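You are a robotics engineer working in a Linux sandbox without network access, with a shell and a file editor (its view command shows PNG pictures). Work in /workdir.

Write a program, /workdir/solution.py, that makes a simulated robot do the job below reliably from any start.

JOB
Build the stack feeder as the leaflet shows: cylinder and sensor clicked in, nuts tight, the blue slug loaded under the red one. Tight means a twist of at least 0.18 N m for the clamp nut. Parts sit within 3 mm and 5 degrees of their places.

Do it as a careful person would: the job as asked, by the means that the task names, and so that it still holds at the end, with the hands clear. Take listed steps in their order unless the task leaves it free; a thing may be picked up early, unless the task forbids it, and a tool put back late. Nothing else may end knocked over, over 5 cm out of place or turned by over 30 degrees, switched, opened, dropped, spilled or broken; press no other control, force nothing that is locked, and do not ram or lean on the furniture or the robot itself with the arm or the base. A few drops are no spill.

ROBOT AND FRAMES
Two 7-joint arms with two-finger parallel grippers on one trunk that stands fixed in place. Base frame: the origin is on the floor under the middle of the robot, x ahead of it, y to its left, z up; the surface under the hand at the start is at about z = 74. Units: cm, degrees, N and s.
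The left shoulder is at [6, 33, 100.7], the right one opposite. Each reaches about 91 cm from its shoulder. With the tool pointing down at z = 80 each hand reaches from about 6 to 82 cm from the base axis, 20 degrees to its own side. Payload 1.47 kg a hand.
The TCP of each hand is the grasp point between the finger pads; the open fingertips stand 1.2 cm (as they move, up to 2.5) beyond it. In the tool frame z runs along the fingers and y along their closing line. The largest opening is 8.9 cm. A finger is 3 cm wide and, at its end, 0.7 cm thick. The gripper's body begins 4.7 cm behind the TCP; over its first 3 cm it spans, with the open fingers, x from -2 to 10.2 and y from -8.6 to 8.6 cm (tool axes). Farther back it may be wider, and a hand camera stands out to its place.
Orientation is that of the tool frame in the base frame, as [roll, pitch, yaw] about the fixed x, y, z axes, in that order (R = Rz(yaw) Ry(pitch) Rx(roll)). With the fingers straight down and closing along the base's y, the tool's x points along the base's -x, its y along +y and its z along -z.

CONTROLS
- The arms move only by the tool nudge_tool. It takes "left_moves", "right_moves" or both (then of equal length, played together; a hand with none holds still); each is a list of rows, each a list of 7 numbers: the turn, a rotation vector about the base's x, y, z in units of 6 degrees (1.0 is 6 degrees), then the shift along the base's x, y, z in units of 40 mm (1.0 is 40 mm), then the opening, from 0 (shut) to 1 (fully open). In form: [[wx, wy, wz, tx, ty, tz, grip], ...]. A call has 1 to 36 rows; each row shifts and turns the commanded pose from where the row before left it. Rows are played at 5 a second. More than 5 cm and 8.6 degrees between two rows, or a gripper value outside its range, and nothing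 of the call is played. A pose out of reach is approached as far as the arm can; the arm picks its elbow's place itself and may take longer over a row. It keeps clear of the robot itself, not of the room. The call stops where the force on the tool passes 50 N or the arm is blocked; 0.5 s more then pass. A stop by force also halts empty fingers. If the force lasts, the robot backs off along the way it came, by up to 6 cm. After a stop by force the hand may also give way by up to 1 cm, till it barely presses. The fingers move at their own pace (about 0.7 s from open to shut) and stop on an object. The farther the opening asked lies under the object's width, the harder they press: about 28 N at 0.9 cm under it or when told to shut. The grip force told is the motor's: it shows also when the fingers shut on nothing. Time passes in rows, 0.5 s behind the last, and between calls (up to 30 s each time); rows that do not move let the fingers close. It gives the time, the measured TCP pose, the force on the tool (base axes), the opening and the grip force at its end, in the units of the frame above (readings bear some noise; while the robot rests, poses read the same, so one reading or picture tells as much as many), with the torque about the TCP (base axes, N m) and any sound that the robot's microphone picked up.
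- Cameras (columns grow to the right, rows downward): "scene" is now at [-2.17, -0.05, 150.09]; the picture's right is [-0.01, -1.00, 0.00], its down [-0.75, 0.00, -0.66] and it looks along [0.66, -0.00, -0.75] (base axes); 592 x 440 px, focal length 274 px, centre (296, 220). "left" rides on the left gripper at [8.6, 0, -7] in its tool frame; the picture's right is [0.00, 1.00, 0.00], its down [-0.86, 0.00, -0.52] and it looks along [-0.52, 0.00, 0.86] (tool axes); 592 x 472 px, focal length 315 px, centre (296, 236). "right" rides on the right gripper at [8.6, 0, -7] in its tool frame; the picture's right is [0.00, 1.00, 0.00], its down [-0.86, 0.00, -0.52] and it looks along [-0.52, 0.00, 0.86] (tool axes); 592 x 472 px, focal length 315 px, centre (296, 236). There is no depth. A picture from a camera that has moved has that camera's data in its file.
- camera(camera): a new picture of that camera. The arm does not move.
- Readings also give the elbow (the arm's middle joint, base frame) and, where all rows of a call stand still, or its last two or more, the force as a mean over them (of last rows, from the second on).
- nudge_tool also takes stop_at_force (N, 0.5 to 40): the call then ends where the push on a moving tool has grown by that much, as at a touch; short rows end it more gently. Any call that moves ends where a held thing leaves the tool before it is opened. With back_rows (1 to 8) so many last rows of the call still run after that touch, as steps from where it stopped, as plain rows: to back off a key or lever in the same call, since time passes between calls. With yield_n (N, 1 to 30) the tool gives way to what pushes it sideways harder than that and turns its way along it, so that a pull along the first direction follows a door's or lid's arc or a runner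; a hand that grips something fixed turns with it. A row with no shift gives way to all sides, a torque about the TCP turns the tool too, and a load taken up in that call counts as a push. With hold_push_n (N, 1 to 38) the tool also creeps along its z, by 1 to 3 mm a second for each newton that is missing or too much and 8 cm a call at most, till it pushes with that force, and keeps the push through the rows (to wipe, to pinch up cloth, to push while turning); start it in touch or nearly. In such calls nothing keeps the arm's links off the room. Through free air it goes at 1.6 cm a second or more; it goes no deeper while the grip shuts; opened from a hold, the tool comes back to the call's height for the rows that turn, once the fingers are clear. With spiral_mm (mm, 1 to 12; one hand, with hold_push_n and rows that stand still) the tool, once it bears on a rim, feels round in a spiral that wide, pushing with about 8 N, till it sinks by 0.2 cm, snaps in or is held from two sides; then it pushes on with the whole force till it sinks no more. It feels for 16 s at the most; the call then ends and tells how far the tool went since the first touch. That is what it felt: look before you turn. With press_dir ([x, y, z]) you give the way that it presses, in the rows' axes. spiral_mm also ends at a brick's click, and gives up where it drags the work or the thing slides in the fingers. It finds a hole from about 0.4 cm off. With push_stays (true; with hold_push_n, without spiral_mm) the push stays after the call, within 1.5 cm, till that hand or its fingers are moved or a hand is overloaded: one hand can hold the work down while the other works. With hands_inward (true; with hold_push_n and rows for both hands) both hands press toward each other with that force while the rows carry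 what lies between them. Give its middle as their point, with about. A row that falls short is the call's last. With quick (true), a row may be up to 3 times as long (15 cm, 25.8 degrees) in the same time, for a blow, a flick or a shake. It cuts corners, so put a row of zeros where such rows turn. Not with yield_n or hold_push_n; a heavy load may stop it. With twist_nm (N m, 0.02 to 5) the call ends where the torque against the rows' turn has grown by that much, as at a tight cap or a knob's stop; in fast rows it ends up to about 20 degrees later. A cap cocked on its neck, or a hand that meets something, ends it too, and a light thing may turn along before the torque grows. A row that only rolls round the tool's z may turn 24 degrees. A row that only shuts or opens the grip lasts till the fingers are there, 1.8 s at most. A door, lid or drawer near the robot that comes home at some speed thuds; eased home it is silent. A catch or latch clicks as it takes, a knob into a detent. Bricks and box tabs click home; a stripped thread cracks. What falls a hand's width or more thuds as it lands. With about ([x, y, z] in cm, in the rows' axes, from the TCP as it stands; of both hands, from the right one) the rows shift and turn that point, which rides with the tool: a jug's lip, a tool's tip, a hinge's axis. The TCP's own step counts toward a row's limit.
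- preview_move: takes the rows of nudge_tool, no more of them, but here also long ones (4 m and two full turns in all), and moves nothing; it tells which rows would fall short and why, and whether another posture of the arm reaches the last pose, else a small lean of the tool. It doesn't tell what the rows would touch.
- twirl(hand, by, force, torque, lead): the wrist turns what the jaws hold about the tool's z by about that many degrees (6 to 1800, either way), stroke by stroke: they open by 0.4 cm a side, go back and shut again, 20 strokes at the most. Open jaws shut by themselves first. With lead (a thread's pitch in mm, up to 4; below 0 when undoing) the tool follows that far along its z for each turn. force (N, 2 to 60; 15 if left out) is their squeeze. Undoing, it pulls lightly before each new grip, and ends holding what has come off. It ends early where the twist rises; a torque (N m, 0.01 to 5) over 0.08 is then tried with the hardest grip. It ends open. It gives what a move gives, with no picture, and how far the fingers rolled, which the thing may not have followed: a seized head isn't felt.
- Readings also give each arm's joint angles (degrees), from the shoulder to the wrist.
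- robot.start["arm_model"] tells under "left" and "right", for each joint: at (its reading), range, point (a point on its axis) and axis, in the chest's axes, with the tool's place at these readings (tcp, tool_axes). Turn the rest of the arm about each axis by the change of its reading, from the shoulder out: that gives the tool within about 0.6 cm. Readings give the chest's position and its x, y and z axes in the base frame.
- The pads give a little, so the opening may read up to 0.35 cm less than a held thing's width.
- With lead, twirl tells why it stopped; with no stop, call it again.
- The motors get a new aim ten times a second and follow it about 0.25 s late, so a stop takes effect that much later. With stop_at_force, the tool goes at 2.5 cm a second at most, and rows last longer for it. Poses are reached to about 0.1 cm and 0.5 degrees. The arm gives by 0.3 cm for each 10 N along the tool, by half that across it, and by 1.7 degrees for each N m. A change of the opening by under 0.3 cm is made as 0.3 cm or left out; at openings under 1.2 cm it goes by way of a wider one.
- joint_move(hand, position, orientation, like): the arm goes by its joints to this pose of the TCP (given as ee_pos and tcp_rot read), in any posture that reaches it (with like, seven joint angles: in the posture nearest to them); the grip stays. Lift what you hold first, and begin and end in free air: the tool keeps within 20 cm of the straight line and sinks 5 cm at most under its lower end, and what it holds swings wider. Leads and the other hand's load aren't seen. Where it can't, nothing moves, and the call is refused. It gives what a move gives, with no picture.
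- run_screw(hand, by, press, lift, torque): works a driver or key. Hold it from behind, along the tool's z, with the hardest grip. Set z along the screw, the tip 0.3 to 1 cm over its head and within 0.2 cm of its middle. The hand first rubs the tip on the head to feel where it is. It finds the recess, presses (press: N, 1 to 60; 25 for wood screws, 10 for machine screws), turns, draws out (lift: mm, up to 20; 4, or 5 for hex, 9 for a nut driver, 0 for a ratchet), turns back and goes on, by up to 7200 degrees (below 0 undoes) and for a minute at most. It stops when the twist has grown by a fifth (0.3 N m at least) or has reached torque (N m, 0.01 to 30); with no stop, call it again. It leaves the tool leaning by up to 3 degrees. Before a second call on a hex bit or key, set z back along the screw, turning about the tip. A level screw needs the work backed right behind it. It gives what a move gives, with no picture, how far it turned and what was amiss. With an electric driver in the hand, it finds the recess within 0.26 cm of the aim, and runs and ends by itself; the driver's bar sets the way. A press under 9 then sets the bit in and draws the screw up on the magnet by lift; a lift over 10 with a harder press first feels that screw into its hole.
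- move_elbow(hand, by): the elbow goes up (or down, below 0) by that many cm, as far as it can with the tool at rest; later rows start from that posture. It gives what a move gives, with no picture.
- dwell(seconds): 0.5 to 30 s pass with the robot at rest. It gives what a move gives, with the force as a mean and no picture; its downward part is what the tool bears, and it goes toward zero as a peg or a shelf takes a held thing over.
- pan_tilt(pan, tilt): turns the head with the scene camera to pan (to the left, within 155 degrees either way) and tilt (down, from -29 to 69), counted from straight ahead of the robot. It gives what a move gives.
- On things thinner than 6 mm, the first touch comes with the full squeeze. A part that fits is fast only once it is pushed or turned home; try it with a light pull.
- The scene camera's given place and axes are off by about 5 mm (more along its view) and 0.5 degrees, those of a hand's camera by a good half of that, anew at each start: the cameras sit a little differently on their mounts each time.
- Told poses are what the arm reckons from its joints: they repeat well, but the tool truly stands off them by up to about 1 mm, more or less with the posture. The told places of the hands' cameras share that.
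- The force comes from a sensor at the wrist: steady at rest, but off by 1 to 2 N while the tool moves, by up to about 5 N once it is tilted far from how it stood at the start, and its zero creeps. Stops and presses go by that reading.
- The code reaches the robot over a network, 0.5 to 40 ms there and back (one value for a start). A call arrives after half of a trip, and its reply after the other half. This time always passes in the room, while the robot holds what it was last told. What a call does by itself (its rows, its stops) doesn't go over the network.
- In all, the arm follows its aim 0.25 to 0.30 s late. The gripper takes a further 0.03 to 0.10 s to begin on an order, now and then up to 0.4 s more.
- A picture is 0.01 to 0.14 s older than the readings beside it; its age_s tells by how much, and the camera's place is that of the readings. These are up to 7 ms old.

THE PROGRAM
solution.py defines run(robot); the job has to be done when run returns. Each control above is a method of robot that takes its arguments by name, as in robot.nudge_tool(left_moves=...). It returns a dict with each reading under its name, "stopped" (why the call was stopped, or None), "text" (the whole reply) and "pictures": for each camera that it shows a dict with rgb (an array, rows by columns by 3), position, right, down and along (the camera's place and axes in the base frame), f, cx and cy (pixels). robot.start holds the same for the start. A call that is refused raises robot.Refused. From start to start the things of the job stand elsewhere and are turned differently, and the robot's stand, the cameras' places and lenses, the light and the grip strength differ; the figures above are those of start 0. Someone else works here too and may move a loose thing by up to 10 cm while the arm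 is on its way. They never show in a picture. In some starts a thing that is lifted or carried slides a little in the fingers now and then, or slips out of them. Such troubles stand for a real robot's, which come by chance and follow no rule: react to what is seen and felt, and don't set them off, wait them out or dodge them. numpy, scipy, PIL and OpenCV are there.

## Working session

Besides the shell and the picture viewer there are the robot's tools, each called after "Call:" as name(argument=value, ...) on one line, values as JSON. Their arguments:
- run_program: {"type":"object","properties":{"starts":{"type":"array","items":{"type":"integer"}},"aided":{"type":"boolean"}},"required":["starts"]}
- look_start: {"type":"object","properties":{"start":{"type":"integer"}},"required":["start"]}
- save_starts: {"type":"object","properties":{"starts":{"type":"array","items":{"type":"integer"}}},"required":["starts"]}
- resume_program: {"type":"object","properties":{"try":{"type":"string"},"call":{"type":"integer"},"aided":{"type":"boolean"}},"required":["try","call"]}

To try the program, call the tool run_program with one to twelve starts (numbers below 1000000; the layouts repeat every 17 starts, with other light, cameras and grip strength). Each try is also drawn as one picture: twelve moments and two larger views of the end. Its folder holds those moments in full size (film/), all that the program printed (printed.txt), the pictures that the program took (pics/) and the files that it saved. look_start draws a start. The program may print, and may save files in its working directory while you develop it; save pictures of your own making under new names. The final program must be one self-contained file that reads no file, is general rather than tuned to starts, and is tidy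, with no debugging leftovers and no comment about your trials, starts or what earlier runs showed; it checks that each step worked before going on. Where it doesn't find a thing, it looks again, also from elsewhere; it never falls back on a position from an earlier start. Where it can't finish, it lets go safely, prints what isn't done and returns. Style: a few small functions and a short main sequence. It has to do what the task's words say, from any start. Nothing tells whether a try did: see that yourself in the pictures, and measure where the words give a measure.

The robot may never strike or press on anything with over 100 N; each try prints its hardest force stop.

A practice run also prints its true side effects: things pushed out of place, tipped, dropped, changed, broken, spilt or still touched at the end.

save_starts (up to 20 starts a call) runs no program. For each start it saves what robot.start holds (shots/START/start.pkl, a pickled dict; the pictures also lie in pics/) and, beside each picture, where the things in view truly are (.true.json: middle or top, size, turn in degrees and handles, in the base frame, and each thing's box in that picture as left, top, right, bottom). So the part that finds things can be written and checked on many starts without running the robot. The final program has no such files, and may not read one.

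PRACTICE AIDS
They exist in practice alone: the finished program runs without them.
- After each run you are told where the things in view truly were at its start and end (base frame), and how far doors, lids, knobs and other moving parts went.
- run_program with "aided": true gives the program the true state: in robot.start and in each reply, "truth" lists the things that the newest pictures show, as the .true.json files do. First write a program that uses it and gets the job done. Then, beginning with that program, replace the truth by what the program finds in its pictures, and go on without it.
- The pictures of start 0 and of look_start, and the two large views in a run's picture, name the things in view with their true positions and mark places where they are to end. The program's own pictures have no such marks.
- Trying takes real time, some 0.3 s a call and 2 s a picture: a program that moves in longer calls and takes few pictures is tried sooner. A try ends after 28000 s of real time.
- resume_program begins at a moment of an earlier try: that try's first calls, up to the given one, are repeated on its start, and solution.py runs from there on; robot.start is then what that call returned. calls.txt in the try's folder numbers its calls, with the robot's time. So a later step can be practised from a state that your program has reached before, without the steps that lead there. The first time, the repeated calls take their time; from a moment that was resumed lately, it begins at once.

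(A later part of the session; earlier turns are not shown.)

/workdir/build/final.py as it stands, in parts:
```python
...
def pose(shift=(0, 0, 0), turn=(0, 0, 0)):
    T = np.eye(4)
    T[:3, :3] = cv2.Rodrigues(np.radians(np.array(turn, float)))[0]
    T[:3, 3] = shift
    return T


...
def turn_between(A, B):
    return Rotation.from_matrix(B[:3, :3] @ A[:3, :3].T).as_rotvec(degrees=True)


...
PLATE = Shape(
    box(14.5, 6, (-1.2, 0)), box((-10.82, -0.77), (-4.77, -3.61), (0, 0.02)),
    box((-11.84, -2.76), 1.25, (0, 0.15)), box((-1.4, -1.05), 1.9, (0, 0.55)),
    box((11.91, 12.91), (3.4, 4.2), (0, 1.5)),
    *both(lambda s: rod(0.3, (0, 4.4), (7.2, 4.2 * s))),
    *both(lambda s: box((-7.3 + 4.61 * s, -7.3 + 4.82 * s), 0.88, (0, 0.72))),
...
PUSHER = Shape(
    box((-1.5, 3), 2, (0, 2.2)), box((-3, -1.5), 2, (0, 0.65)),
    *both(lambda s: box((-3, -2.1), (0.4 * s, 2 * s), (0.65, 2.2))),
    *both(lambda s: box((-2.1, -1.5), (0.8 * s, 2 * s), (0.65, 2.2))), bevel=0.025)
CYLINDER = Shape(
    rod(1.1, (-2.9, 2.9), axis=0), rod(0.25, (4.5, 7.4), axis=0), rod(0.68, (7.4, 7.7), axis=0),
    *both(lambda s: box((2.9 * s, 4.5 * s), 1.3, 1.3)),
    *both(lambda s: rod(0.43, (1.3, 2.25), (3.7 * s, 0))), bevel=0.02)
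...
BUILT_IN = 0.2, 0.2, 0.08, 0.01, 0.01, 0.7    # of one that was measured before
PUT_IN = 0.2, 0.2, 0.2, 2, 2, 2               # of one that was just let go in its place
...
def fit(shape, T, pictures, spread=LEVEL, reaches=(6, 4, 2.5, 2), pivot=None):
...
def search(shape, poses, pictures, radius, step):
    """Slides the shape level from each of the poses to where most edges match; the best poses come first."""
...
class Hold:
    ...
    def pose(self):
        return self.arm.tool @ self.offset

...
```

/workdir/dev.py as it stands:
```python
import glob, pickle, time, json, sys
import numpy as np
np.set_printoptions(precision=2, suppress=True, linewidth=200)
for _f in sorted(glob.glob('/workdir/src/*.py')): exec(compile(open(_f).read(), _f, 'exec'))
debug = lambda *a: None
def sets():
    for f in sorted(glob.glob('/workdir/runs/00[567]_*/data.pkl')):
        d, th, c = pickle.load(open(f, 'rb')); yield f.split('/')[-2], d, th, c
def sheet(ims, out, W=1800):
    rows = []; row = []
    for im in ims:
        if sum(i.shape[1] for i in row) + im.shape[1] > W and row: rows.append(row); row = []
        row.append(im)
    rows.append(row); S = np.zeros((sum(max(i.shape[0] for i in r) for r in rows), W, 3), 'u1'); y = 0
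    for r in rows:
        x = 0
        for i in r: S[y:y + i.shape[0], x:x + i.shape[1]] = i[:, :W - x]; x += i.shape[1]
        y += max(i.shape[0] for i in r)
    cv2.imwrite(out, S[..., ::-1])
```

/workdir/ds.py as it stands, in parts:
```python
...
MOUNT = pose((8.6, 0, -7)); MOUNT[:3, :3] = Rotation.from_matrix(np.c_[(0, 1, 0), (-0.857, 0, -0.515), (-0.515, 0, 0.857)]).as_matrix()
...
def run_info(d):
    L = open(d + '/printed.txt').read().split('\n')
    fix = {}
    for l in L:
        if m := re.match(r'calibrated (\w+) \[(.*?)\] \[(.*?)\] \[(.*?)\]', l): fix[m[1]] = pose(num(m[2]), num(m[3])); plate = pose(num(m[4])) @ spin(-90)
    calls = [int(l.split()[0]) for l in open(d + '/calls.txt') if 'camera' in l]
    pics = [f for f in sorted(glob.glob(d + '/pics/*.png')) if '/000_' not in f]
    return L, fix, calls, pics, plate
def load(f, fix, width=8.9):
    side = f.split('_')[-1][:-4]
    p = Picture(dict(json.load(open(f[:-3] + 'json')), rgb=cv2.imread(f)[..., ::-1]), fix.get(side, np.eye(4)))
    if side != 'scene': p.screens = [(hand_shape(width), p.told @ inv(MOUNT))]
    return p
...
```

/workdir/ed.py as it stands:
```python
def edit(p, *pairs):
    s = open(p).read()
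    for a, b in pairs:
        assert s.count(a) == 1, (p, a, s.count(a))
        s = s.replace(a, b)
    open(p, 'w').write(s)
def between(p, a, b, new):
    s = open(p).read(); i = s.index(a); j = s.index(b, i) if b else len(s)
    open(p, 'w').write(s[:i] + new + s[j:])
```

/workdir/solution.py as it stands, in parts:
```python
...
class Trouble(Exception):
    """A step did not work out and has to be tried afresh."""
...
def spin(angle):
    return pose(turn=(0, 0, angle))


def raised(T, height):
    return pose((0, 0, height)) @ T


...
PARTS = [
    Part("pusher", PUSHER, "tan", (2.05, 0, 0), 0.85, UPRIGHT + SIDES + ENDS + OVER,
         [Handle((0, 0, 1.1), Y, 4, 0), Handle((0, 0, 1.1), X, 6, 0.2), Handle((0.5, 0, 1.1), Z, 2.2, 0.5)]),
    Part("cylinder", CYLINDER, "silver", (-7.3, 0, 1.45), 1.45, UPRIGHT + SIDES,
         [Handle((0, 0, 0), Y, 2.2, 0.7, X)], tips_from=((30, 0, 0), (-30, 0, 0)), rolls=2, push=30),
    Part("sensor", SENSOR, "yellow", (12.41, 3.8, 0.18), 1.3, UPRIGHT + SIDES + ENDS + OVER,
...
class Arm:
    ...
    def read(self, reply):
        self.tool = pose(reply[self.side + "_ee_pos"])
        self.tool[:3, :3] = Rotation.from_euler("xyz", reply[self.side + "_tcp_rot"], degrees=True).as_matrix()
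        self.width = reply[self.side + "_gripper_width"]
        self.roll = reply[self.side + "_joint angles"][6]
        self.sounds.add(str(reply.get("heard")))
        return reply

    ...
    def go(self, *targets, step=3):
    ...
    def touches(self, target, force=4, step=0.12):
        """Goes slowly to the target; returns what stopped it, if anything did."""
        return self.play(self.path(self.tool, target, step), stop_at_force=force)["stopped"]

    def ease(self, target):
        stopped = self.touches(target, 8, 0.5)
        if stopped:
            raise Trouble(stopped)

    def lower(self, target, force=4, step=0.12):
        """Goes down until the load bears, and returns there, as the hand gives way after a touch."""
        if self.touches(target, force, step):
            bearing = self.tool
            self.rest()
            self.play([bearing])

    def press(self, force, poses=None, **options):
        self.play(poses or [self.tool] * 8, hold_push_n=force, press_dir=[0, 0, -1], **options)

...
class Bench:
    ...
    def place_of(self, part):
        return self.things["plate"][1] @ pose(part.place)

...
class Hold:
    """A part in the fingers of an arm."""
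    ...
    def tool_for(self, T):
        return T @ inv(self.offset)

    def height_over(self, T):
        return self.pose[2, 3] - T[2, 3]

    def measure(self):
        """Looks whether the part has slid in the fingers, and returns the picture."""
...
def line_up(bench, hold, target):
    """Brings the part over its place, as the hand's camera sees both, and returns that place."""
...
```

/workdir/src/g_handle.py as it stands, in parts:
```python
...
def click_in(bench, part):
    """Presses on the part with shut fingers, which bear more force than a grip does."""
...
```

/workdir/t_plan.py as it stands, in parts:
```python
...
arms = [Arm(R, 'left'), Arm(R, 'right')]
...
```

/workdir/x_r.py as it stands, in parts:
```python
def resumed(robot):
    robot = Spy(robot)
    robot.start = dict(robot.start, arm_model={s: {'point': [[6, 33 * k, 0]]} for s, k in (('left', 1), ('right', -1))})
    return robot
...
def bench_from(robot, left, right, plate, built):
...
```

Call:
run_program(starts=[119,112,120], aided=true)

```text
start 119: the program ran to its end; ended at 1410 s after 548 calls; force stops 0; side effects: none; picture: runs/042_start119/film.png
truly, at the start (base frame, cm): feed pusher middle [47.7, 14.4, 75.1], turned 74.0 degrees; tube bridge middle [71.5, -18.1, 76.3], turned 166.0 degrees; stack tube middle [73.9, -1.7, 79.0], turned 131.0 degrees; test slug middle [46.8, 0.7, 75.2], turned -3.0 degrees; test slug middle [54.9, -29.9, 75.2], turned 12.0 degrees; feed cylinder middle [63.0, 33.1, 75.3], turned 179.0 degrees; light sensor middle [53.0, -10.1, 74.8], turned 16.0 degrees; clamp nut middle [52.7, -22.0, 75.5], turned 2.0 degrees; clamp nut middle [53.5, 5.6, 75.5], turned 64.0 degrees
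truly, at the end (base frame, cm): feed pusher middle [64.5, 3.3, 76.3], turned -90.0 degrees; tube bridge middle [64.5, -2.0, 77.5], turned 89.0 degrees; stack tube middle [64.5, -2.0, 83.7], turned 122.0 degrees; test slug middle [64.6, -2.0, 76.4], turned -15.0 degrees; test slug middle [64.5, -1.9, 78.9], turned 33.0 degrees; feed cylinder middle [64.5, 10.9, 77.2], turned -90.0 degrees; light sensor middle [68.3, -7.2, 77.4], turned -89.0 degrees; clamp nut middle [68.7, -2.0, 80.2], turned -9.0 degrees; clamp nut middle [60.3, -2.0, 80.2], turned 54.0 degrees; camera tray middle [61.5, -49.5, 75.7], turned -90.0 degrees
.
    [547 t=1405.1 nudge_tool ] right joints allow a turn about the tool's z of: [150.0, -360.0]
                                                                                                                                                                                                                                                                                                                                                                                                                                                                                                                                                                                                                                                                                                                                                                                                                                                                                                                                                                                                                                                                                                                                                                                                                                                                                                                                                                                                                                                                                                                                                                                                                                                                                                                                   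                                                                                                                                                                                                                                                                                                                                                                                                                                                                                                                                                                                                                                                                                                                                                             .

start 112: the program ran to its end; ended at 1480 s after 601 calls; force stops 0; side effects: none; picture: runs/042_start112/film.png
truly, at the start (base frame, cm): feed pusher middle [58.1, 7.3, 75.1], turned -50.0 degrees; tube bridge middle [66.4, -29.7, 76.3], turned 93.0 degrees; stack tube middle [79.7, -32.7, 79.0], turned 131.0 degrees; test slug middle [54.8, -19.8, 75.2], turned 69.0 degrees; test slug middle [55.2, -37.2, 75.2], turned -164.0 degrees; feed cylinder middle [75.5, 25.9, 75.3], turned 101.0 degrees; light sensor middle [66.6, 23.3, 74.8], turned 126.0 degrees; clamp nut middle [70.5, 14.1, 75.5], turned -66.0 degrees; clamp nut middle [60.3, -13.4, 75.5], turned -63.0 degrees; camera tray middle [66.5, -59.5, 75.7], turned -90.0 degrees
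truly, at the end (base frame, cm): feed pusher middle [69.5, -6.8, 76.3], turned -90.0 degrees; tube bridge middle [69.5, -12.0, 77.5], turned 90.0 degrees; stack tube middle [69.5, -12.0, 83.7], turned 151.0 degrees; test slug middle [69.6, -11.9, 76.4], turned 63.0 degrees; feed cylinder middle [69.5, 0.9, 77.2], turned -90.0 degrees; light sensor middle [73.3, -17.2, 77.4], turned -90.0 degrees; clamp nut middle [65.3, -12.0, 80.2], turned -111.0 degrees; clamp nut middle [73.7, -12.0, 80.2], turned -75.0 degrees
.
    [600 t=1475.4 nudge_tool ] right joints allow a turn about the tool's z of: [150.0, -360.0]
                                                                                                                                                                                                                                                                                                                                                                                                                                                                                                                                                                                                                                                                                                                                                                                                                                                                                                                                                                                                                                                                                                                                                                                                                                                                                                                                                                                                                                                                                                                                                                                                                                                                                                                                                                                                                                                   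                                                                                                                                                                                                                                                                                                                                                                                                                                                                                                                                                                                                                                             .

start 120: the program ran to its end; ended at 1400 s after 562 calls; force stops 0; side effects: none; picture: runs/042_start120/film.png
truly, at the start (base frame, cm): feed pusher middle [52.9, -11.8, 75.1], turned 1.0 degrees; tube bridge middle [59.5, -30.8, 76.3], turned -8.0 degrees; stack tube middle [75.2, -32.6, 79.0], turned 100.0 degrees; test slug middle [51.3, -23.3, 75.2], turned -136.0 degrees; test slug middle [64.4, -16.6, 75.2], turned 42.0 degrees; feed cylinder middle [83.1, 22.1, 75.3], turned -27.0 degrees; light sensor middle [62.3, 29.9, 74.8], turned -59.0 degrees; clamp nut middle [72.8, -26.1, 75.5], turned -19.0 degrees; clamp nut middle [59.1, 9.9, 75.5], turned 67.0 degrees
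truly, at the end (base frame, cm): feed pusher middle [69.5, -1.8, 76.3], turned -91.0 degrees; tube bridge middle [69.5, -7.0, 77.5], turned -90.0 degrees; stack tube middle [69.5, -7.0, 83.7], turned 123.0 degrees; test slug middle [69.6, -7.1, 78.9], turned 178.0 degrees; feed cylinder middle [69.5, 5.9, 77.2], turned -90.0 degrees; light sensor middle [73.3, -12.2, 77.4], turned -90.0 degrees; clamp nut middle [65.3, -7.0, 80.2], turned 53.0 degrees; clamp nut middle [73.7, -7.0, 80.2], turned 16.0 degrees; camera tray middle [66.5, -54.5, 75.7], turned -90.0 degrees
.
    [561 t=1394.2 nudge_tool ] right joints allow a turn about the tool's z of: [150.0, -360.0]
                                                                                                                                                                                                                                                                                                                                                                                                                                                                                                                                                                                                                                                                                                                                                                                                                                                                                                                                                                                                                                                                                                                                                                                                                                                                                                                                                                                                                                                                                                                                                                                                                                                                                                                                                                                           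                                                                                                                                                                                                                                                                                                                                                                                                                                                                                                                                                                                                                                                                                                     .
```

```bash
cd /workdir && cp build/final_v1.py solution.py; python sum.py 042 | cut -c1-170; for r in 042_start119; do echo "== $r"; sed -n '/===== pusher/,/===== sensor/p' runs/$r/printed.txt | awk '/===== cyl/{c=1} /plan cylinder .* True/{p=1} (!c && /sits/) || p' | sed 's/| *left joints allow.*//; s/left joints allow[^|]*//' | grep -v "nudge_tool \] *$\|dwell \] *$\|before grasp\|plan \|=====" | cut -c1-420; done
```

```text
runs/042_start112 plans 16
  pusher   recognised pusher [66.76 23.06 74. ] [67.84 23.25 76.2 ] [-172. -54. 0.] 0.4 [0.02 0.02]
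  pusher    in hand [ 0.19 -0.03 0.19] [ 0. -0.5 0. ] 0.48 SLID [-0.01 0. 0.58] [0. 0.1 0. ] 0.82 truth [0.01 0.02 0.05] tilt 1/0
  cylinder  before grasp [-0.05 -0.05 -0. ] [-0. -0. 1.2] 0.14 truth [-7.22 -6. 0. ] tilt 90/90
  cylinder TROUBLE it has been moved [127]
  cylinder recognised cylinder [54.23 24.23 75.35] [48.75 19.54 75.3 ] [77. 57. 57.] 0.29 [0.32 0.4 ]
  sensor   TROUBLE stopped in row 18 (left hand): the held thing left the tool
  far nut   before grasp [0.02 0.01 0. ] [-0. 0. 0.] 0.46 truth [ 0.07 0.12 -0.01] tilt 0/0
  tube      in hand [0.02 0.03 0.05] [-0. -0.3 -0. ] 0.46 SLID [-0.14 0.07 0.56] [ 0. -0. 0.] 0.8 truth [0.06 0.1 0.02] tilt 1/0
  tube      pressed [ 0.02 -0.01 -0.1 ]
  red slug TROUBLE stopped in row 6 (right hand): the held thing left the tool
  red slug The stack feeder is built.
runs/042_start119 plans 14
            in hand [ 0. -0.03 0.07] [ 0. 0.3 -0. ] 0.59 SLID [-0.15 -0.03 0.61] [-0.1 -0. -0. ] 0.82 truth [-0.1 -0.04 0.02] tilt 0/0
  bridge   TROUBLE stopped in row 5 (right hand): the held thing left the tool
  bridge    pressed [ 0.01 -0.01 0.23]
  tube      in hand [-0.1 -0.04 -0.05] [ 0.1 -0.3 0. ] 0.46 SLID [0.06 0. 1.56] [0. 0.1 0. ] 0.63 truth [-0.37 -0.01 -0.14] tilt 1/0
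  tube      in hand [-0.04 -0.04 0.04] [0. 0.4 0. ] 0.58 truth [-0.32 -0.03 -0.02] tilt 1/0
  tube      pressed [0.08 0.03 1.21]
  tube      in hand [-0.11 0.01 0.06] [-0. -0.5 0. ] 0.58 SLID [-0.36 -0.05 0.21] [ 0. -0.2 -0. ] 0.73 truth [ 0.07 -0. 0.17] tilt 2/1
  blue slu TROUBLE stopped in row 8 (right hand): the held thing left the tool
  blue slu recognised blue slug [52.09 -0.06 92.34] [48.81 0.84 76.01] [-4. 90. 4.] 0.28 [0.06 0. ]
  red slug The stack feeder is built.
runs/042_start120 plans 14
  cylinder recognised cylinder [90.11 15.74 74. ] [88.17 19.32 75.3 ] [ -34. -107. 107.] 0.27 [0.79 0.68]
  sensor    in hand [-0.01 -0.04 0.03] [-0. 0.1 -0. ] 0.43 SLID [-0.3 0.01 1.1 ] [-0.1 16.4 0. ] 0.92 truth [0.14 0.53 0.43] tilt 6/16
  sensor    set down [ 0.23 0.06 -0.48]
  sensor   TROUBLE stopped in row 7 (right hand): the held thing left the tool
  bridge   TROUBLE stopped in row 6 (right hand): the held thing left the tool
  near nut  pressed [0.13 0.04 0.66]
  tube      in hand [0.02 0.1 0.07] [ 0. -0.3 -0. ] 0.49 SLID [-0.06 0.09 0.85] [-0. 0.1 0. ] 0.66 truth [0.12 0.08 0.14] tilt 0/0
  red slug The stack feeder is built.
== 042_start119
  sits [ 0.04 -0.03 -0.01] [-0.7 -0.4  0.4] 0.8 [0.92 0.88]
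    [135 t=269.7 nudge_tool {'stop_at_force': 8}] 
    [138 t=271.8 nudge_tool {'stop_at_force': 8}] 
    [139 t=274.3 nudge_tool {'stop_at_force': 5}] 
  gripped 2.2 [-0.05 -0.01  0.02] [0.2 0.  0.4]
    [143 t=282.4 nudge_tool {'stop_at_force': 8}] 
    [144 t=283.6 nudge_tool {'stop_at_force': 8}] 
  in hand [0.06 0.08 0.  ] [-0.5 -0.1 -0.2] 0.59 truth [-0.01  0.03  0.04] tilt 0/1
  base [ 0.01 -0.01 -0.01] [-0.   -0.    0.22] 0.82 miss [-0.06 -0.09 -2.64] [ 0.2  0.5 -0.1]
    [147 t=286.5 nudge_tool {'stop_at_force': 8}] 
  in hand [ 0.01 -0.03 -0.04] [ 0.  -0.1 -0.2] 0.62 truth [0.01 0.04 0.04] tilt 1/0
  base [-0.01 -0.02  0.01] [ 0.   -0.    0.23] 0.83 miss [-0.05  0.01 -1.93] [-0.2  0.  -0.2]
    [150 t=291.1 nudge_tool {'stop_at_force': 4}] | stopped in row 11 (left hand): the force on the tool changed by as much as was asked; the commanded pose now lies on the row's line, as far along as the tool got
  lowered [ 0.04 -0.03  1.02]
    [153 t=299.9 nudge_tool {'hold_push_n': 30, 'spiral_mm': 2}] | the left tool went since the first touch: [-0.11, -0.02, -1.11] | heard: snap | stopped in row 8 (left hand): it sank and bears again, or is held from two sides; the commanded pose is now the measured one
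  pressed [-0.04 -0.04 -0.05]
  sits [ 0.02  0.01 -0.  ] [ 0.  -0.2 -0.1] 0.75 [0.67 0.77]
```

```bash
cd /workdir && cat > t_119.py <<'EOF'
from ds import *
L, fix, _, _, plate = run_info('runs/042_start119')
d = 'runs/041_start119'
calls = [int(l.split()[0]) for l in open(d + '/calls.txt') if 'camera' in l]
pics = dict(zip(calls, [f for f in sorted(glob.glob(d + '/pics/*.png')) if '/000_' not in f]))
print([c for c in calls if c < 120])
ims = []
for c in (158, 161, 170, 173, 182, 185, 253, 256, 265, 268, 277, 280):
    p = load(pics[c], fix, 2.2)
    h = 2.65 if c in (158, 170, 182, 253, 265, 277) else 1.95
    tool = p.told @ inv(MOUNT)
    cy = max((fit(CYLINDER, plate @ pose((-7.3 + dx, 0, 1.45 + h)), [p], (0.3, 0.3, 0.2, 3, 2, 1), (10, 6, 4, 2.5, 2)) for dx in (-0.4, 0, 0.4)), key=lambda f: f.support)
    p.screens.append((CYLINDER, cy.pose))
    pl = fit(PLATE, plate, [p], BUILT_IN)
    pu = fit(PUSHER, pl.pose @ pose((2.05, 0, 0)), [p], (0.3, 0.05, 0.001, 0.01, 0.01, 0.5))
    print(c, 'cyl', (inv(pl.pose) @ cy.pose)[:3, 3], turn_between(np.eye(4), inv(pl.pose) @ cy.pose).round(1), round(cy.support, 2), 'tool', (inv(pl.pose) @ tool)[:3, 3], 'pusher', (inv(pl.pose) @ pu.pose)[:3, 3], round(pu.support, 2))
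    p.screens.pop()
    if c in (161, 173, 185, 256, 268, 280):
        im = np.clip(p.image * 260, 0, 255).astype('u1')[150:472, 216:376]
        im = cv2.resize(im, None, fx=2, fy=2, interpolation=cv2.INTER_CUBIC); ims.append(im)
for a, b in ((105, 109), (295, 299)):
    if a in pics and b in pics:
        ps = [load(pics[a], fix), load(pics[b], fix)]
        pl = fit(PLATE, plate, ps, BUILT_IN); pu = fit(PUSHER, pl.pose @ pose((2.05, 0, 0)), ps, PUT_IN)
        print(a, (inv(pl.pose) @ pu.pose)[:3, 3], pu.support)
sheet(ims, 'v/a.png', 1920)
EOF
python t_119.py; sed -n '161,196p' runs/041_start119/calls.txt | tr '\n' ';'; sed -n '256,292p' runs/041_start119/calls.txt | tr '\n' ';'
```

```text
[4, 7, 10, 13, 16, 20, 23, 26, 29, 31, 32, 35, 39, 43, 51, 60, 63, 67, 70, 75, 78, 83, 86, 94, 97, 105, 109, 112, 115, 119]
158 cyl [-7.45  0.18  4.13] [-0.  -0.4  0.1] 0.68 tool [-7.4   0.21  5.75] pusher [ 2.1  -0.01  0.  ] 0.93
161 cyl [-7.32 -0.04  3.41] [ 0.3  0.3 -0.4] 0.7 tool [-7.26 -0.01  5.02] pusher [ 2.1  -0.01  0.  ] 0.96
170 cyl [-7.32  0.    4.14] [ 0.1  1.5 -0.3] 0.71 tool [-7.28  0.04  5.72] pusher [ 2.04 -0.   -0.  ] 0.92
173 cyl [-7.31 -0.09  3.43] [ 0.   0.9 -0.7] 0.72 tool [-7.29 -0.06  5.02] pusher [ 2.05 -0.01  0.  ] 0.95
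182 cyl [-7.37 -0.12  4.14] [-0.2  2.6 -0.3] 0.7 tool [-7.34 -0.08  5.67] pusher [ 2.02 -0.01 -0.  ] 0.93
185 cyl [-7.25 -0.06  3.41] [-0.9  0.9 -0.5] 0.7 tool [-7.27 -0.02  4.99] pusher [2.05 0.   0.  ] 0.96
253 cyl [-7.3   0.18  4.15] [ 0.1  0.9 -0.4] 0.68 tool [-7.38  0.22  5.83] pusher [ 2.03 -0.04 -0.  ] 0.96
256 cyl [-7.34  0.    3.48] [ 0.3  1.3 -0.3] 0.67 tool [-7.41  0.04  5.16] pusher [ 2.01 -0.04 -0.  ] 0.97
265 cyl [-7.36 -0.06  4.24] [ 0.2  3.4 -0.1] 0.7 tool [-7.43 -0.01  5.84] pusher [ 2.02 -0.05 -0.  ] 0.92
268 cyl [-7.35 -0.09  3.46] [-0.4  1.1 -0.4] 0.7 tool [-7.49 -0.03  5.1 ] pusher [ 2.01 -0.04 -0.  ] 0.93
277 cyl [-7.41 -0.07  4.18] [-1.3  2.2 -0.6] 0.69 tool [-7.55 -0.    5.73] pusher [ 2.02 -0.03 -0.  ] 0.96
280 cyl [-7.36 -0.08  3.48] [-0.8  1.7 -0. ] 0.69 tool [-7.51 -0.04  5.03] pusher [ 2.01 -0.03 -0.  ] 0.96
105 [ 2.07 -0.02  0.02] 0.7815843325154588
295 [ 2.01  0.02 -0.02] 0.8392340199379685
161 321.6 s camera;162 325.4 s nudge_tool;163 326.4 s dwell;164 327.2 s nudge_tool;165 332.0 s nudge_tool;166 333.1 s nudge_tool;167 334.3 s nudge_tool;168 335.6 s nudge_tool;169 336.6 s dwell;170 336.7 s camera;171 338.6 s nudge_tool;172 339.6 s dwell;173 339.6 s camera;174 343.1 s nudge_tool;175 344.2 s dwell;176 344.9 s nudge_tool;177 353.7 s nudge_tool;178 354.9 s nudge_tool;179 355.9 s nudge_tool;180 357.1 s nudge_tool;181 358.1 s dwell;182 358.1 s camera;183 359.9 s nudge_tool;184 360.9 s dwell;185 360.9 s camera;186 364.4 s nudge_tool;187 365.4 s dwell;188 366.2 s nudge_tool;189 383.4 s nudge_tool;190 384.6 s nudge_tool;191 385.5 s nudge_tool;192 390.5 s nudge_tool;193 392.7 s nudge_tool;194 393.7 s dwell;195 393.7 s camera;196 395.9 s nudge_tool;256 554.8 s camera;257 558.5 s nudge_tool;258 559.5 s dwell;259 560.3 s nudge_tool;260 572.5 s nudge_tool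;261 573.7 s nudge_tool;262 574.7 s nudge_tool;263 575.8 s nudge_tool;264 576.9 s dwell;265 576.9 s camera;266 578.8 s nudge_tool;267 579.8 s dwell;268 579.8 s camera;269 584.6 s nudge_tool;270 585.6 s dwell;271 586.4 s nudge_tool;272 594.0 s nudge_tool;273 595.2 s nudge_tool;274 596.2 s nudge_tool;275 597.5 s nudge_tool;276 598.6 s dwell;277 598.6 s camera;278 600.4 s nudge_tool;279 601.4 s dwell;280 601.4 s camera;281 605.2 s nudge_tool;282 606.3 s dwell;283 607.0 s nudge_tool;284 613.3 s nudge_tool;285 614.2 s nudge_tool;286 616.0 s nudge_tool;287 617.2 s nudge_tool;288 621.0 s nudge_tool;289 622.2 s nudge_tool;290 625.5 s nudge_tool;291 628.0 s nudge_tool;292 630.2 s nudge_tool;
```

View /workdir/v/a.png

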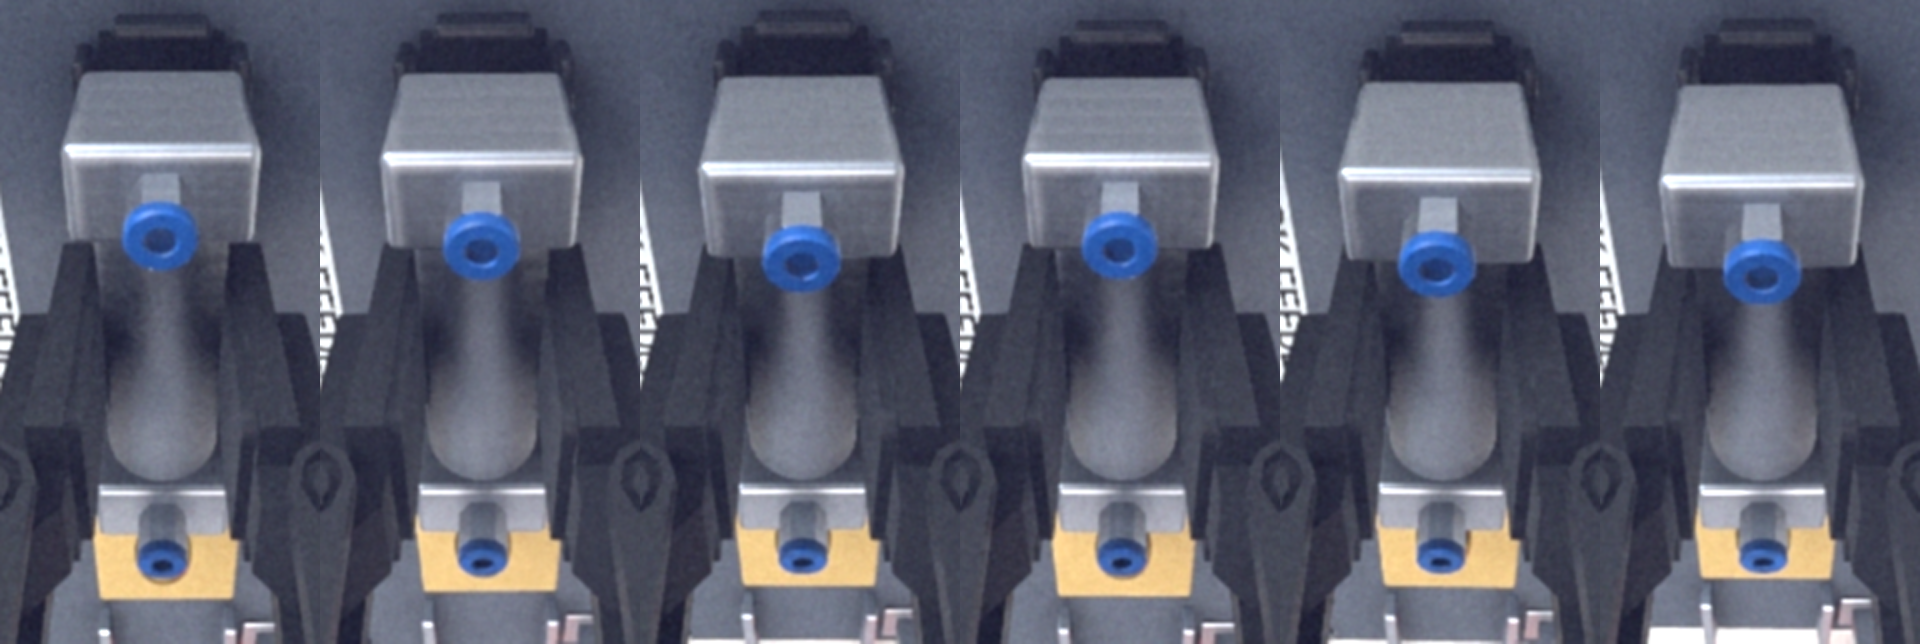

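```bash
cd /workdir && cat > t_press.py <<'EOF'
import glob, re, sys
for part in sys.argv[1:]:
  print('#', part)
  for f in sorted(glob.glob('runs/03[3-9]*/printed.txt') + glob.glob('runs/04*/printed.txt')):
    cur = None; low = base = hand = None
    for l in open(f):
        if l.startswith('====='): cur = l[6:].split(' [')[0]
        if cur != part: continue
        if l.startswith('  lowered'): low = l.split()[-1].strip('[]')
        if l.startswith('  in hand'): hand = l[l.index('truth'):].strip()
        if 'hold_push_n' in l:
            m = re.search(r'first touch: (\[.*?\])', l); sp = re.search(r"spiral_mm': (\d)", l); why = re.search(r'hand\): ([^;|]{0,28})', l)
            print(f[5:17], 'low', low, 'sp', sp and sp[1], m and m[1], 'snap' if 'snap' in l else '----', why and why[1])
EOF
python t_press.py cylinder
```

```text
# cylinder
035_start60/ low 0.61 sp 2 [-0.05, -0.06, -0.22] ---- None
035_start60/ low 0.85 sp 3 [0.0, 0.04, -0.54] ---- it sank and bears again, or 
035_start60/ low  sp 4 [0.28, -0.46, -0.87] ---- None
035_start60/ low  sp None None snap None
035_start61/ low 0.96 sp 2 [-0.04, 0.14, -1.14] snap it sank and bears again, or 
035_start62/ low 0.15 sp 2 [-0.06, 0.07, -0.24] ---- it sank and bears again, or 
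035_start62/ low 0.15 sp None None ---- None
035_start62/ low 0.15 sp None None ---- None
035_start62/ low 0.15 sp None None ---- None
035_start62/ low 0.15 sp None None ---- None
035_start62/ low 0.15 sp None None ---- None
035_start62/ low 0.15 sp None None ---- None
035_start63/ low 0.58 sp 2 [0.06, 0.18, -0.59] ---- it sank and bears again, or 
035_start63/ low 0.58 sp None None snap None
035_start64/ low 0.18 sp 2 [-0.07, 0.05, -0.16] snap it sank and bears again, or 
035_start65/ low 0.23 sp 2 [-0.06, 0.01, -0.19] snap it sank and bears again, or 
035_start66/ low 1.41 sp 2 [-0.05, -0.01, -1.11] snap it sank and bears again, or 
035_start67/ low  sp 2 [-0.05, -0.04, -1.05] snap it sank and bears again, or 
038_start61/ low  sp 2 [0.04, 0.02, -0.98] snap it sank and bears again, or 
038_start62/ low  sp 2 [-0.06, 0.07, -0.12] ---- None
038_start62/ low  sp None None snap None
038_start68/ low 0.16 sp 2 [-0.06, 0.01, -0.13] snap it sank and bears again, or 
038_start70/ low 1.01 sp 2 [-0.06, 0.09, -1.01] snap it sank and bears again, or 
038_start71/ low 0.22 sp 2 [-0.06, 0.03, -0.21] snap it sank and bears again, or 
038_start72/ low  sp 2 [-0.03, -0.01, -0.14] snap it sank and bears again, or 
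038_start73/ low 1.03 sp 2 [-0.09, -0.05, -0.63] ---- it sank and bears again, or 
038_start73/ low 1.03 sp 3 [-0.1, -0.03, -1.11] snap it sank and bears again, or 
038_start74/ low 0.62 sp 2 [-0.02, -0.01, -0.62] ---- it sank and bears again, or 
038_start74/ low 0.62 sp None None snap None
038_start75/ low 0.16 sp 2 [-0.05, 0.05, -0.15] snap it sank and bears again, or 
038_start76/ low 0.99 sp 2 [-0.04, 0.15, -0.59] ---- it sank and bears again, or 
038_start76/ low 0.99 sp None None snap None
038_start77/ low 1.05 sp 2 [-0.14, -0.01, -1.05] snap it sank and bears again, or 
038_start86/ low 1.05 sp 2 [0.02, 0.03, -0.98] snap it sank and bears again, or 
040_start100 low  sp 2 [-0.01, 0.04, -0.02] ---- it sank and bears again, or 
040_start100 low  sp None None snap None
040_start101 low  sp 2 [-0.05, 0.04, -1.04] snap it sank and bears again, or 
040_start102 low 0.59 sp 2 [-0.08, 0.0, -0.18] snap it sank and bears again, or 
040_start103 low 1.01 sp 2 [-0.09, 0.22, -0.61] ---- it sank and bears again, or 
040_start103 low 0.47 sp 3 [-0.04, 0.11, -0.34] snap it sank and bears again, or 
040_start104 low 0.64 sp 2 [0.0, 0.16, -0.69] snap it sank and bears again, or 
040_start105 low 0.65 sp 2 [-0.02, -0.03, -0.61] snap it sank and bears again, or 
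040_start106 low  sp 2 [-0.18, 0.04, -0.64] ---- it sank and bears again, or 
040_start106 low  sp 3 [-0.1, -0.08, -1.16] snap it sank and bears again, or 
040_start107 low 0.67 sp 2 [-0.01, 0.07, -0.72] snap it sank and bears again, or 
040_start108 low 0.68 sp 2 [-0.02, 0.05, -0.79] snap it sank and bears again, or 
040_start109 low 1.01 sp 2 [0.01, 0.03, -0.98] snap it sank and bears again, or 
040_start110 low 0.26 sp 2 [0.01, -0.02, -0.19] snap it sank and bears again, or 
040_start111 low 0.14 sp 2 [-0.07, 0.0, -0.16] snap it sank and bears again, or 
042_start112 low 0.65 sp 2 [-0.1, 0.1, -0.67] snap it sank and bears again, or 
042_start119 low 1.02 sp 2 [-0.11, -0.02, -1.11] snap it sank and bears again, or 
042_start120 low 0.21 sp 2 [-0.05, 0.05, -0.18] snap it sank and bears again, or 
```

```bash
cd /workdir && sed -i 's/low = l.split()\[-1\].strip(.\[\].)/low = l[l.index("[") + 1:l.index("]")].split()[-1]/' t_press.py && python t_press.py sensor | cut -c1-80 | tail -38; python t_press.py pusher bridge tube "blue slug" "red slug" | cut -c1-80; python t_press.py "near nut" "far nut" | grep -v "sp None" | cut -c1-80
```

```text
035_start65/ low 0.23 sp 2 [-0.03, -0.01, 0.0] ---- None
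035_start65/ low 0.23 sp None None snap None
035_start66/ low 0.18 sp 2 [-0.09, 0.02, -0.11] snap it sank and bears again, or
035_start67/ low 1.03 sp 2 [-0.02, 0.02, -0.01] ---- None
035_start67/ low 1.03 sp None None snap None
038_start61/ low 0.92 sp 2 [-0.02, -0.02, 0.0] ---- None
038_start61/ low 0.92 sp None None snap None
038_start62/ low 0.16 sp 2 [-0.09, 0.04, -0.11] snap it sank and bears again, or
038_start68/ low 0.2 sp 2 [-0.13, 0.06, -0.13] snap it sank and bears again, or 
038_start70/ low 0.16 sp 2 [-0.01, 0.0, 0.0] ---- None
038_start70/ low 0.16 sp None None snap None
038_start71/ low 0.23 sp 2 [-0.09, -0.04, -0.12] snap it sank and bears again, o
038_start72/ low 0.51 sp 2 [-0.03, -0.01, 0.0] ---- None
038_start72/ low 0.51 sp None None snap None
038_start73/ low 1.03 sp 2 [-0.03, 0.04, -0.01] ---- None
038_start73/ low 1.03 sp None None snap None
038_start74/ low 0.19 sp 2 [-0.11, -0.04, -0.12] snap it sank and bears again, o
038_start75/ low 0.17 sp 2 [-0.1, -0.04, -0.12] snap it sank and bears again, or
038_start76/ low 1.18 sp 2 [-0.14, 0.0, -0.12] snap it sank and bears again, or 
038_start77/ low 0.17 sp 2 [-0.11, 0.09, -0.12] snap it sank and bears again, or
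038_start86/ low 1.28 sp 2 [-0.11, 0.0, -0.12] snap it sank and bears again, or 
040_start100 low 0.15 sp 2 [-0.1, -0.02, -0.12] snap it sank and bears again, or
040_start101 low 1.83 sp 2 [0.14, 0.01, -0.12] snap it sank and bears again, or 
040_start102 low 0.09 sp 2 [-0.08, -0.01, -0.12] snap it sank and bears again, o
040_start103 low 0.17 sp 2 [-0.08, -0.05, -0.12] snap it sank and bears again, o
040_start104 low 1.08 sp 2 [-0.03, -0.01, 0.0] ---- None
040_start104 low 1.08 sp None None snap None
040_start105 low 0.21 sp 2 [-0.01, -0.03, -0.12] snap it sank and bears again, o
040_start106 low 0.12 sp 2 [-0.09, 0.04, -0.12] snap it sank and bears again, or
040_start107 low 0.76 sp 2 [-0.03, 0.01, 0.0] ---- None
040_start107 low 0.76 sp None None snap None
040_start108 low 0.21 sp 2 [-0.12, -0.05, -0.12] snap it sank and bears again, o
040_start109 low 1.07 sp 2 [-0.08, -0.05, -0.12] snap it sank and bears again, o
040_start110 low 1.22 sp 2 [-0.16, -0.13, -0.13] snap it sank and bears again, o
040_start111 low 0.16 sp 2 [-0.12, -0.01, -0.12] snap it sank and bears again, o
042_start112 low 0.17 sp 2 [-0.1, -0.05, -0.12] snap it sank and bears again, or
042_start119 low 0.15 sp 2 [-0.12, 0.02, -0.11] snap it sank and bears again, or
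042_start120 low 0.16 sp 2 [-0.13, -0.04, -0.12] snap it sank and bears again, o
# pusher
035_start66/ low 0.97 sp 2 [-0.28, -0.09, -0.89] ---- it sank and bears again, o
038_start71/ low 0.83 sp 2 [-0.1, 0.19, 0.02] ---- None
038_start75/ low 0.85 sp 2 [-0.18, 0.13, 0.06] ---- None
040_start108 low 0.91 sp 2 [-0.13, 0.09, -0.88] ---- it sank and bears again, or
# bridge
035_start60/ low 3.08 sp 2 [-0.09, -0.02, -3.09] ---- it sank and bears again, o
035_start65/ low 4.19 sp 2 [-0.03, -0.03, -3.1] ---- it sank and bears again, or
035_start66/ low 3.06 sp 2 [-0.02, -0.02, -3.1] ---- it sank and bears again, or
038_start62/ low 3.02 sp 2 [0.0, 0.01, -3.07] ---- it sank and bears again, or 
038_start70/ low 3.04 sp 2 [-0.07, 0.0, -3.06] ---- it sank and bears again, or 
038_start72/ low 3.11 sp 2 [-0.04, -0.04, -3.09] ---- it sank and bears again, o
038_start77/ low 2.98 sp 2 [-0.02, -0.05, -0.03] ---- None
040_start101 low 3.08 sp 2 [0.0, 0.07, -3.1] ---- it sank and bears again, or 
040_start104 low 3.1 sp 2 [0.0, 0.02, -3.08] ---- it sank and bears again, or 
040_start105 low 3.06 sp 2 [0.03, 0.0, -3.07] ---- it sank and bears again, or 
040_start110 low 3.07 sp 2 [0.0, 0.01, -3.08] ---- it sank and bears again, or 
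040_start111 low 3.05 sp 2 [0.02, -0.06, -3.11] ---- it sank and bears again, or
042_start119 low 0.26 sp 2 [-0.02, 0.01, -0.02] ---- None
# tube
040_start100 low 0.98 sp 2 [-0.06, -0.04, 0.0] ---- None
040_start108 low 1.07 sp 2 [0.03, -0.02, -0.02] ---- None
040_start111 low 0.91 sp 2 [-0.03, -0.06, -0.01] ---- None
042_start112 low 0.82 sp 2 [-0.06, -0.01, -0.01] ---- None
042_start119 low 1.2 sp 2 [-0.05, -0.11, 0.01] ---- None
# blue slug
# red slug
# near nut
042_start120 low 0.73 sp 2 [-0.07, -0.03, -0.06] ---- it sank and bears again, o
# far nut
040_start101 low 0.77 sp 2 [-0.05, 0.01, -0.03] ---- None
040_start104 low 0.69 sp 2 [-0.01, 0.01, -0.1] ---- None
```

```bash
cd /workdir && grep calibrated runs/042_start119/printed.txt && cat > x_u.py <<'EOF'
def run(robot):
    robot = resumed(robot)
    bench = bench_from(robot, FIXL, FIXR, PLATE_AT, 1)
    part, arm = PARTS[1], bench.arms[0]
    arm.opening = 0
    place = bench.place_of(part)
    over = raised(place, 1.95)
    grasp = min(part.grasps, key=lambda g: norm(turn_between(arm.tool, over @ g.tool)) + norm((arm.tool - over @ g.tool)[:3, 3]))
    hold = Hold(arm, part, grasp)
    hold.offset = inv(arm.tool) @ over
    hold.measure(); hold.measure()
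    target = line_up(bench, hold, place)
    for dx, dy in [(x, 0) for x in (-0.25, -0.2, -0.15, -0.1, -0.05, 0, 0.05, 0.1, 0.15, 0.2, 0.25)] + [(0, y) for y in (-0.15, -0.1, -0.05, 0.05, 0.1, 0.15)]:
        T = target @ pose((dx, dy, 0))
        arm.ease(hold.tool_for(raised(T, 1.9)))
        arm.touches(hold.tool_for(raised(T, -0.4)), 3)
        print('PROBE', dx, dy, (inv(target) @ hold.pose)[:3, 3])
        arm.go(raised(arm.tool, 1.9 - hold.height_over(target)), step=0.5)
    hold.measure()
    print(' ' * 2400 + '.')
EOF
python - <<'EOF'
import re
L = open('/workdir/runs/042_start119/printed.txt').read()
m = re.findall(r'calibrated \w+ \[(.*?)\] \[(.*?)\] \[(.*?)\]', L)
t = lambda s: tuple(map(float, s.split()))
open('/workdir/x_u.py', 'a').write(f"FIXL, FIXR = {(t(m[0][0]), t(m[0][1]))}, {(t(m[1][0]), t(m[1][1]))}\nPLATE_AT = pose({t(m[0][2])}) @ spin(-90)\n")
EOF
cat src/*.py x_dev.py x_r.py x_u.py > solution.py
```

```text
calibrated left [-0.07 -0.05  0.32] [-0.36 -0.09 -0.42] [64.54  5.16 75.2 ] 0.87
calibrated right [0.2  0.12 0.06] [-0.1   0.12 -0.04] [64.61  5.22 75.2 ] 0.88
```

Call:
resume_program(try="041_start119", call=161, aided=true)

```text
start 119: the program ran to its end; ended at 416 s after 66 calls; force stops 0; side effects: mg cylinder is still touched; picture: runs/043_start119/film.png
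truly, at the start (base frame, cm): feed pusher middle [47.7, 14.4, 75.1], turned 74.0 degrees; tube bridge middle [71.5, -18.1, 76.3], turned 166.0 degrees; stack tube middle [73.9, -1.7, 79.0], turned 131.0 degrees; test slug middle [46.8, 0.7, 75.2], turned -3.0 degrees; test slug middle [54.9, -29.9, 75.2], turned 12.0 degrees; feed cylinder middle [63.0, 33.1, 75.3], turned 179.0 degrees; light sensor middle [53.0, -10.1, 74.8], turned 16.0 degrees; clamp nut middle [52.7, -22.0, 75.5], turned 2.0 degrees; clamp nut middle [53.5, 5.6, 75.5], turned 64.0 degrees
truly, at the end (base frame, cm): feed pusher middle [64.5, 3.1, 76.3], turned -90.0 degrees; tube bridge middle [71.5, -18.1, 76.3], turned 166.0 degrees; stack tube middle [46.0, -27.1, 79.0], turned 113.0 degrees; test slug middle [46.8, 0.7, 75.2], turned -3.0 degrees; test slug middle [54.9, -29.9, 75.2], turned 12.0 degrees; feed cylinder middle [64.7, 10.8, 79.0], turned -90.0 degrees; light sensor middle [53.0, -10.1, 74.8], turned 16.0 degrees; clamp nut middle [52.7, -22.0, 75.5], turned 2.0 degrees; clamp nut middle [53.5, 5.6, 75.5], turned 64.0 degrees; leaflet middle [91.8, -4.6, 87.3], turned -99.0 degrees; camera tray middle [61.5, -49.5, 75.7], turned -90.0 degrees
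.0, -90.0]
  in hand [-0.03 -0.02 -0.02] [ 0.1 -0.   0. ] 0.65 truth [ 0.    0.02 -0.01] tilt 1/0
                                                                                                                                                                                                                                                                                                                                                                                                                                                                                                                                                                                                                                                                                                                                                                                                                                                                                                                                                                                                                                                                                                                                                                                                                                                                                                                                                                                                                                                                                                                                                                                                                                                                                                                                                                                                                                                                                                                                                                                                                                                                                                                                                                                                                                                                                                                                                                                              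                                                                                                  .
```

```bash
cd /workdir && grep "PROBE\|in hand\|base\|Error" runs/043_start119/printed.txt | cut -c1-170
```

```text
  in hand [ 0.05 -0.05  0.01] [-0.8  0.1 -0.1] 0.63 truth [ 0.01 -0.01  0.02] tilt 0/1
  in hand [ 0.01 -0.   -0.01] [ 0.5  0.  -0.1] 0.64 truth [ 0.01 -0.02  0.02] tilt 0/0
  in hand [-0.03 -0.01 -0.03] [-0.2  0.  -0.1] 0.66 truth [-0.04  0.08 -0.03] tilt 0/0
  base [-0.02  0.01  0.01] [-0.   -0.    0.53] 0.83 miss [-0.02  0.05 -2.7 ] [-0.2  0.   0.3]
  in hand [0.02 0.02 0.02] [-0.2  0.  -0. ] 0.66 truth [-0.05  0.02  0.03] tilt 0/0
  base [-0.02  0.01 -0.  ] [-0.   -0.    0.56] 0.82 miss [-0.02 -0.01 -1.95] [-0.2  0.1  0.3]
PROBE -0.25 0 [-0.25  0.04  1.23]
PROBE -0.2 0 [-0.24  0.04  1.24]
PROBE -0.15 0 [-0.07  0.01  0.67]
PROBE -0.1 0 [-0.1   0.04  0.64]
PROBE -0.05 0 [-0.    0.06  0.2 ]
PROBE 0 0 [0.03 0.03 0.18]
PROBE 0.05 0 [0.01 0.05 0.17]
PROBE 0.1 0 [0.12 0.05 0.65]
PROBE 0.15 0 [0.17 0.04 0.62]
PROBE 0.2 0 [0.23 0.09 1.07]
PROBE 0.25 0 [0.3  0.05 1.03]
PROBE 0 -0.15 [ 0.06 -0.17  1.04]
PROBE 0 -0.1 [ 0.02 -0.08  1.04]
PROBE 0 -0.05 [ 0.04 -0.    1.04]
PROBE 0 0.05 [0.01 0.15 1.05]
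PROBE 0 0.1 [-0.03  0.18  1.08]
PROBE 0 0.15 [0.08 0.23 1.07]
  in hand [-0.03 -0.02 -0.02] [ 0.1 -0.   0. ] 0.65 truth [ 0.    0.02 -0.01] tilt 1/0
```

```bash
cd /workdir && cat > e3.py <<'EOF'
from ed import *
between('src/g_handle.py', 'def insert(', 'def click_in(', '''def feel_in(hold, target, reach):
    """Lowers the part and feels for the way past one rim after the other, for as long as it sinks."""
    hold.arm.lower(hold.tool_for(raised(target, -hold.part.overtravel)))
    print("  lowered", (hold.pose - target)[:3, 3])  #D
    height = np.inf
    while hold.firm and hold.part.thread + 0.25 < hold.height_over(target) < height - 0.2:
        height = hold.height_over(target)
        hold.arm.press(8, spiral_mm=reach)
        print("  felt", (hold.pose - target)[:3, 3])  #D


def insert(bench, hold, target):
    part = hold.part
    bench.sounds.clear()
    for reach in (2, 3, 4):
        target = line_up(bench, hold, target)
        feel_in(hold, target, reach)
        if hold.firm and part.push and not bench.clicked:
            hold.arm.press(part.push, spiral_mm=reach)
            print("  pressed", (hold.pose - target)[:3, 3])  #D
        if not hold.firm:
            raise Trouble("it has slipped out of the fingers")
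        if bench.clicked or hold.height_over(target) < (0.25 if part.push else part.thread + 0.4):
            return
    raise Trouble("it does not go in")


''')
between('x_u.py', '    for dx, dy in', '    hold.measure()\n    print', '''    for dx, dy in [(x, y) for x in (-0.2, -0.12, 0, 0.12, 0.2) for y in (-0.12, -0.04, 0.12)]:
        T = target @ pose((dx, dy, 0))
        arm.ease(hold.tool_for(raised(T, 1.9)))
        print('PROBE', dx, dy)
        feel_in(hold, T, 2)
        arm.go(raised(arm.tool, 1.9 - hold.height_over(target)), step=0.5)
        hold.measure()
''')
EOF
python e3.py; cat src/*.py x_dev.py x_r.py x_u.py > solution.py
```

```text
(no output)
```

Call:
resume_program(try="041_start119", call=161, aided=true)

```text
start 119: the program ran to its end; ended at 921 s after 165 calls; force stops 0; side effects: mg cylinder is still touched; picture: runs/044_start119/film.png
truly, at the start (base frame, cm): feed pusher middle [47.7, 14.4, 75.1], turned 74.0 degrees; tube bridge middle [71.5, -18.1, 76.3], turned 166.0 degrees; stack tube middle [73.9, -1.7, 79.0], turned 131.0 degrees; test slug middle [46.8, 0.7, 75.2], turned -3.0 degrees; test slug middle [54.9, -29.9, 75.2], turned 12.0 degrees; feed cylinder middle [63.0, 33.1, 75.3], turned 179.0 degrees; light sensor middle [53.0, -10.1, 74.8], turned 16.0 degrees; clamp nut middle [52.7, -22.0, 75.5], turned 2.0 degrees; clamp nut middle [53.5, 5.6, 75.5], turned 64.0 degrees
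truly, at the end (base frame, cm): feed pusher middle [64.5, 1.2, 76.3], turned -90.0 degrees; tube bridge middle [71.5, -18.1, 76.3], turned 166.0 degrees; stack tube middle [46.0, -27.1, 79.0], turned 113.0 degrees; test slug middle [46.8, 0.7, 75.2], turned -3.0 degrees; test slug middle [54.9, -29.9, 75.2], turned 12.0 degrees; feed cylinder middle [64.3, 10.7, 79.0], turned -90.0 degrees; light sensor middle [53.0, -10.1, 74.8], turned 16.0 degrees; clamp nut middle [52.7, -22.0, 75.5], turned 2.0 degrees; clamp nut middle [53.5, 5.6, 75.5], turned 64.0 degrees; leaflet middle [91.8, -4.6, 87.3], turned -99.0 degrees; camera tray middle [61.5, -49.5, 75.7], turned -90.0 degrees
] tilt 3/1
  in hand [-0.   -0.01  0.  ] [-0.  -0.1 -0.1] 0.66 truth [-0.04  0.07  0.03] tilt 3/1
                                                                                                                                                                                                                                                                                                                                                                                                                                                                                                                                                                                                                                                                                                                                                                                                                                                                                                                                                                                                                                                                                                                                                                                                                                                                                                                                                                                                                                                                                                                                                                                                                                                                         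                                                                                                                                                                                                                                                                                                                                                                                                                                                                                                                                                                                                                                                                                                                                                                                                                       .
```

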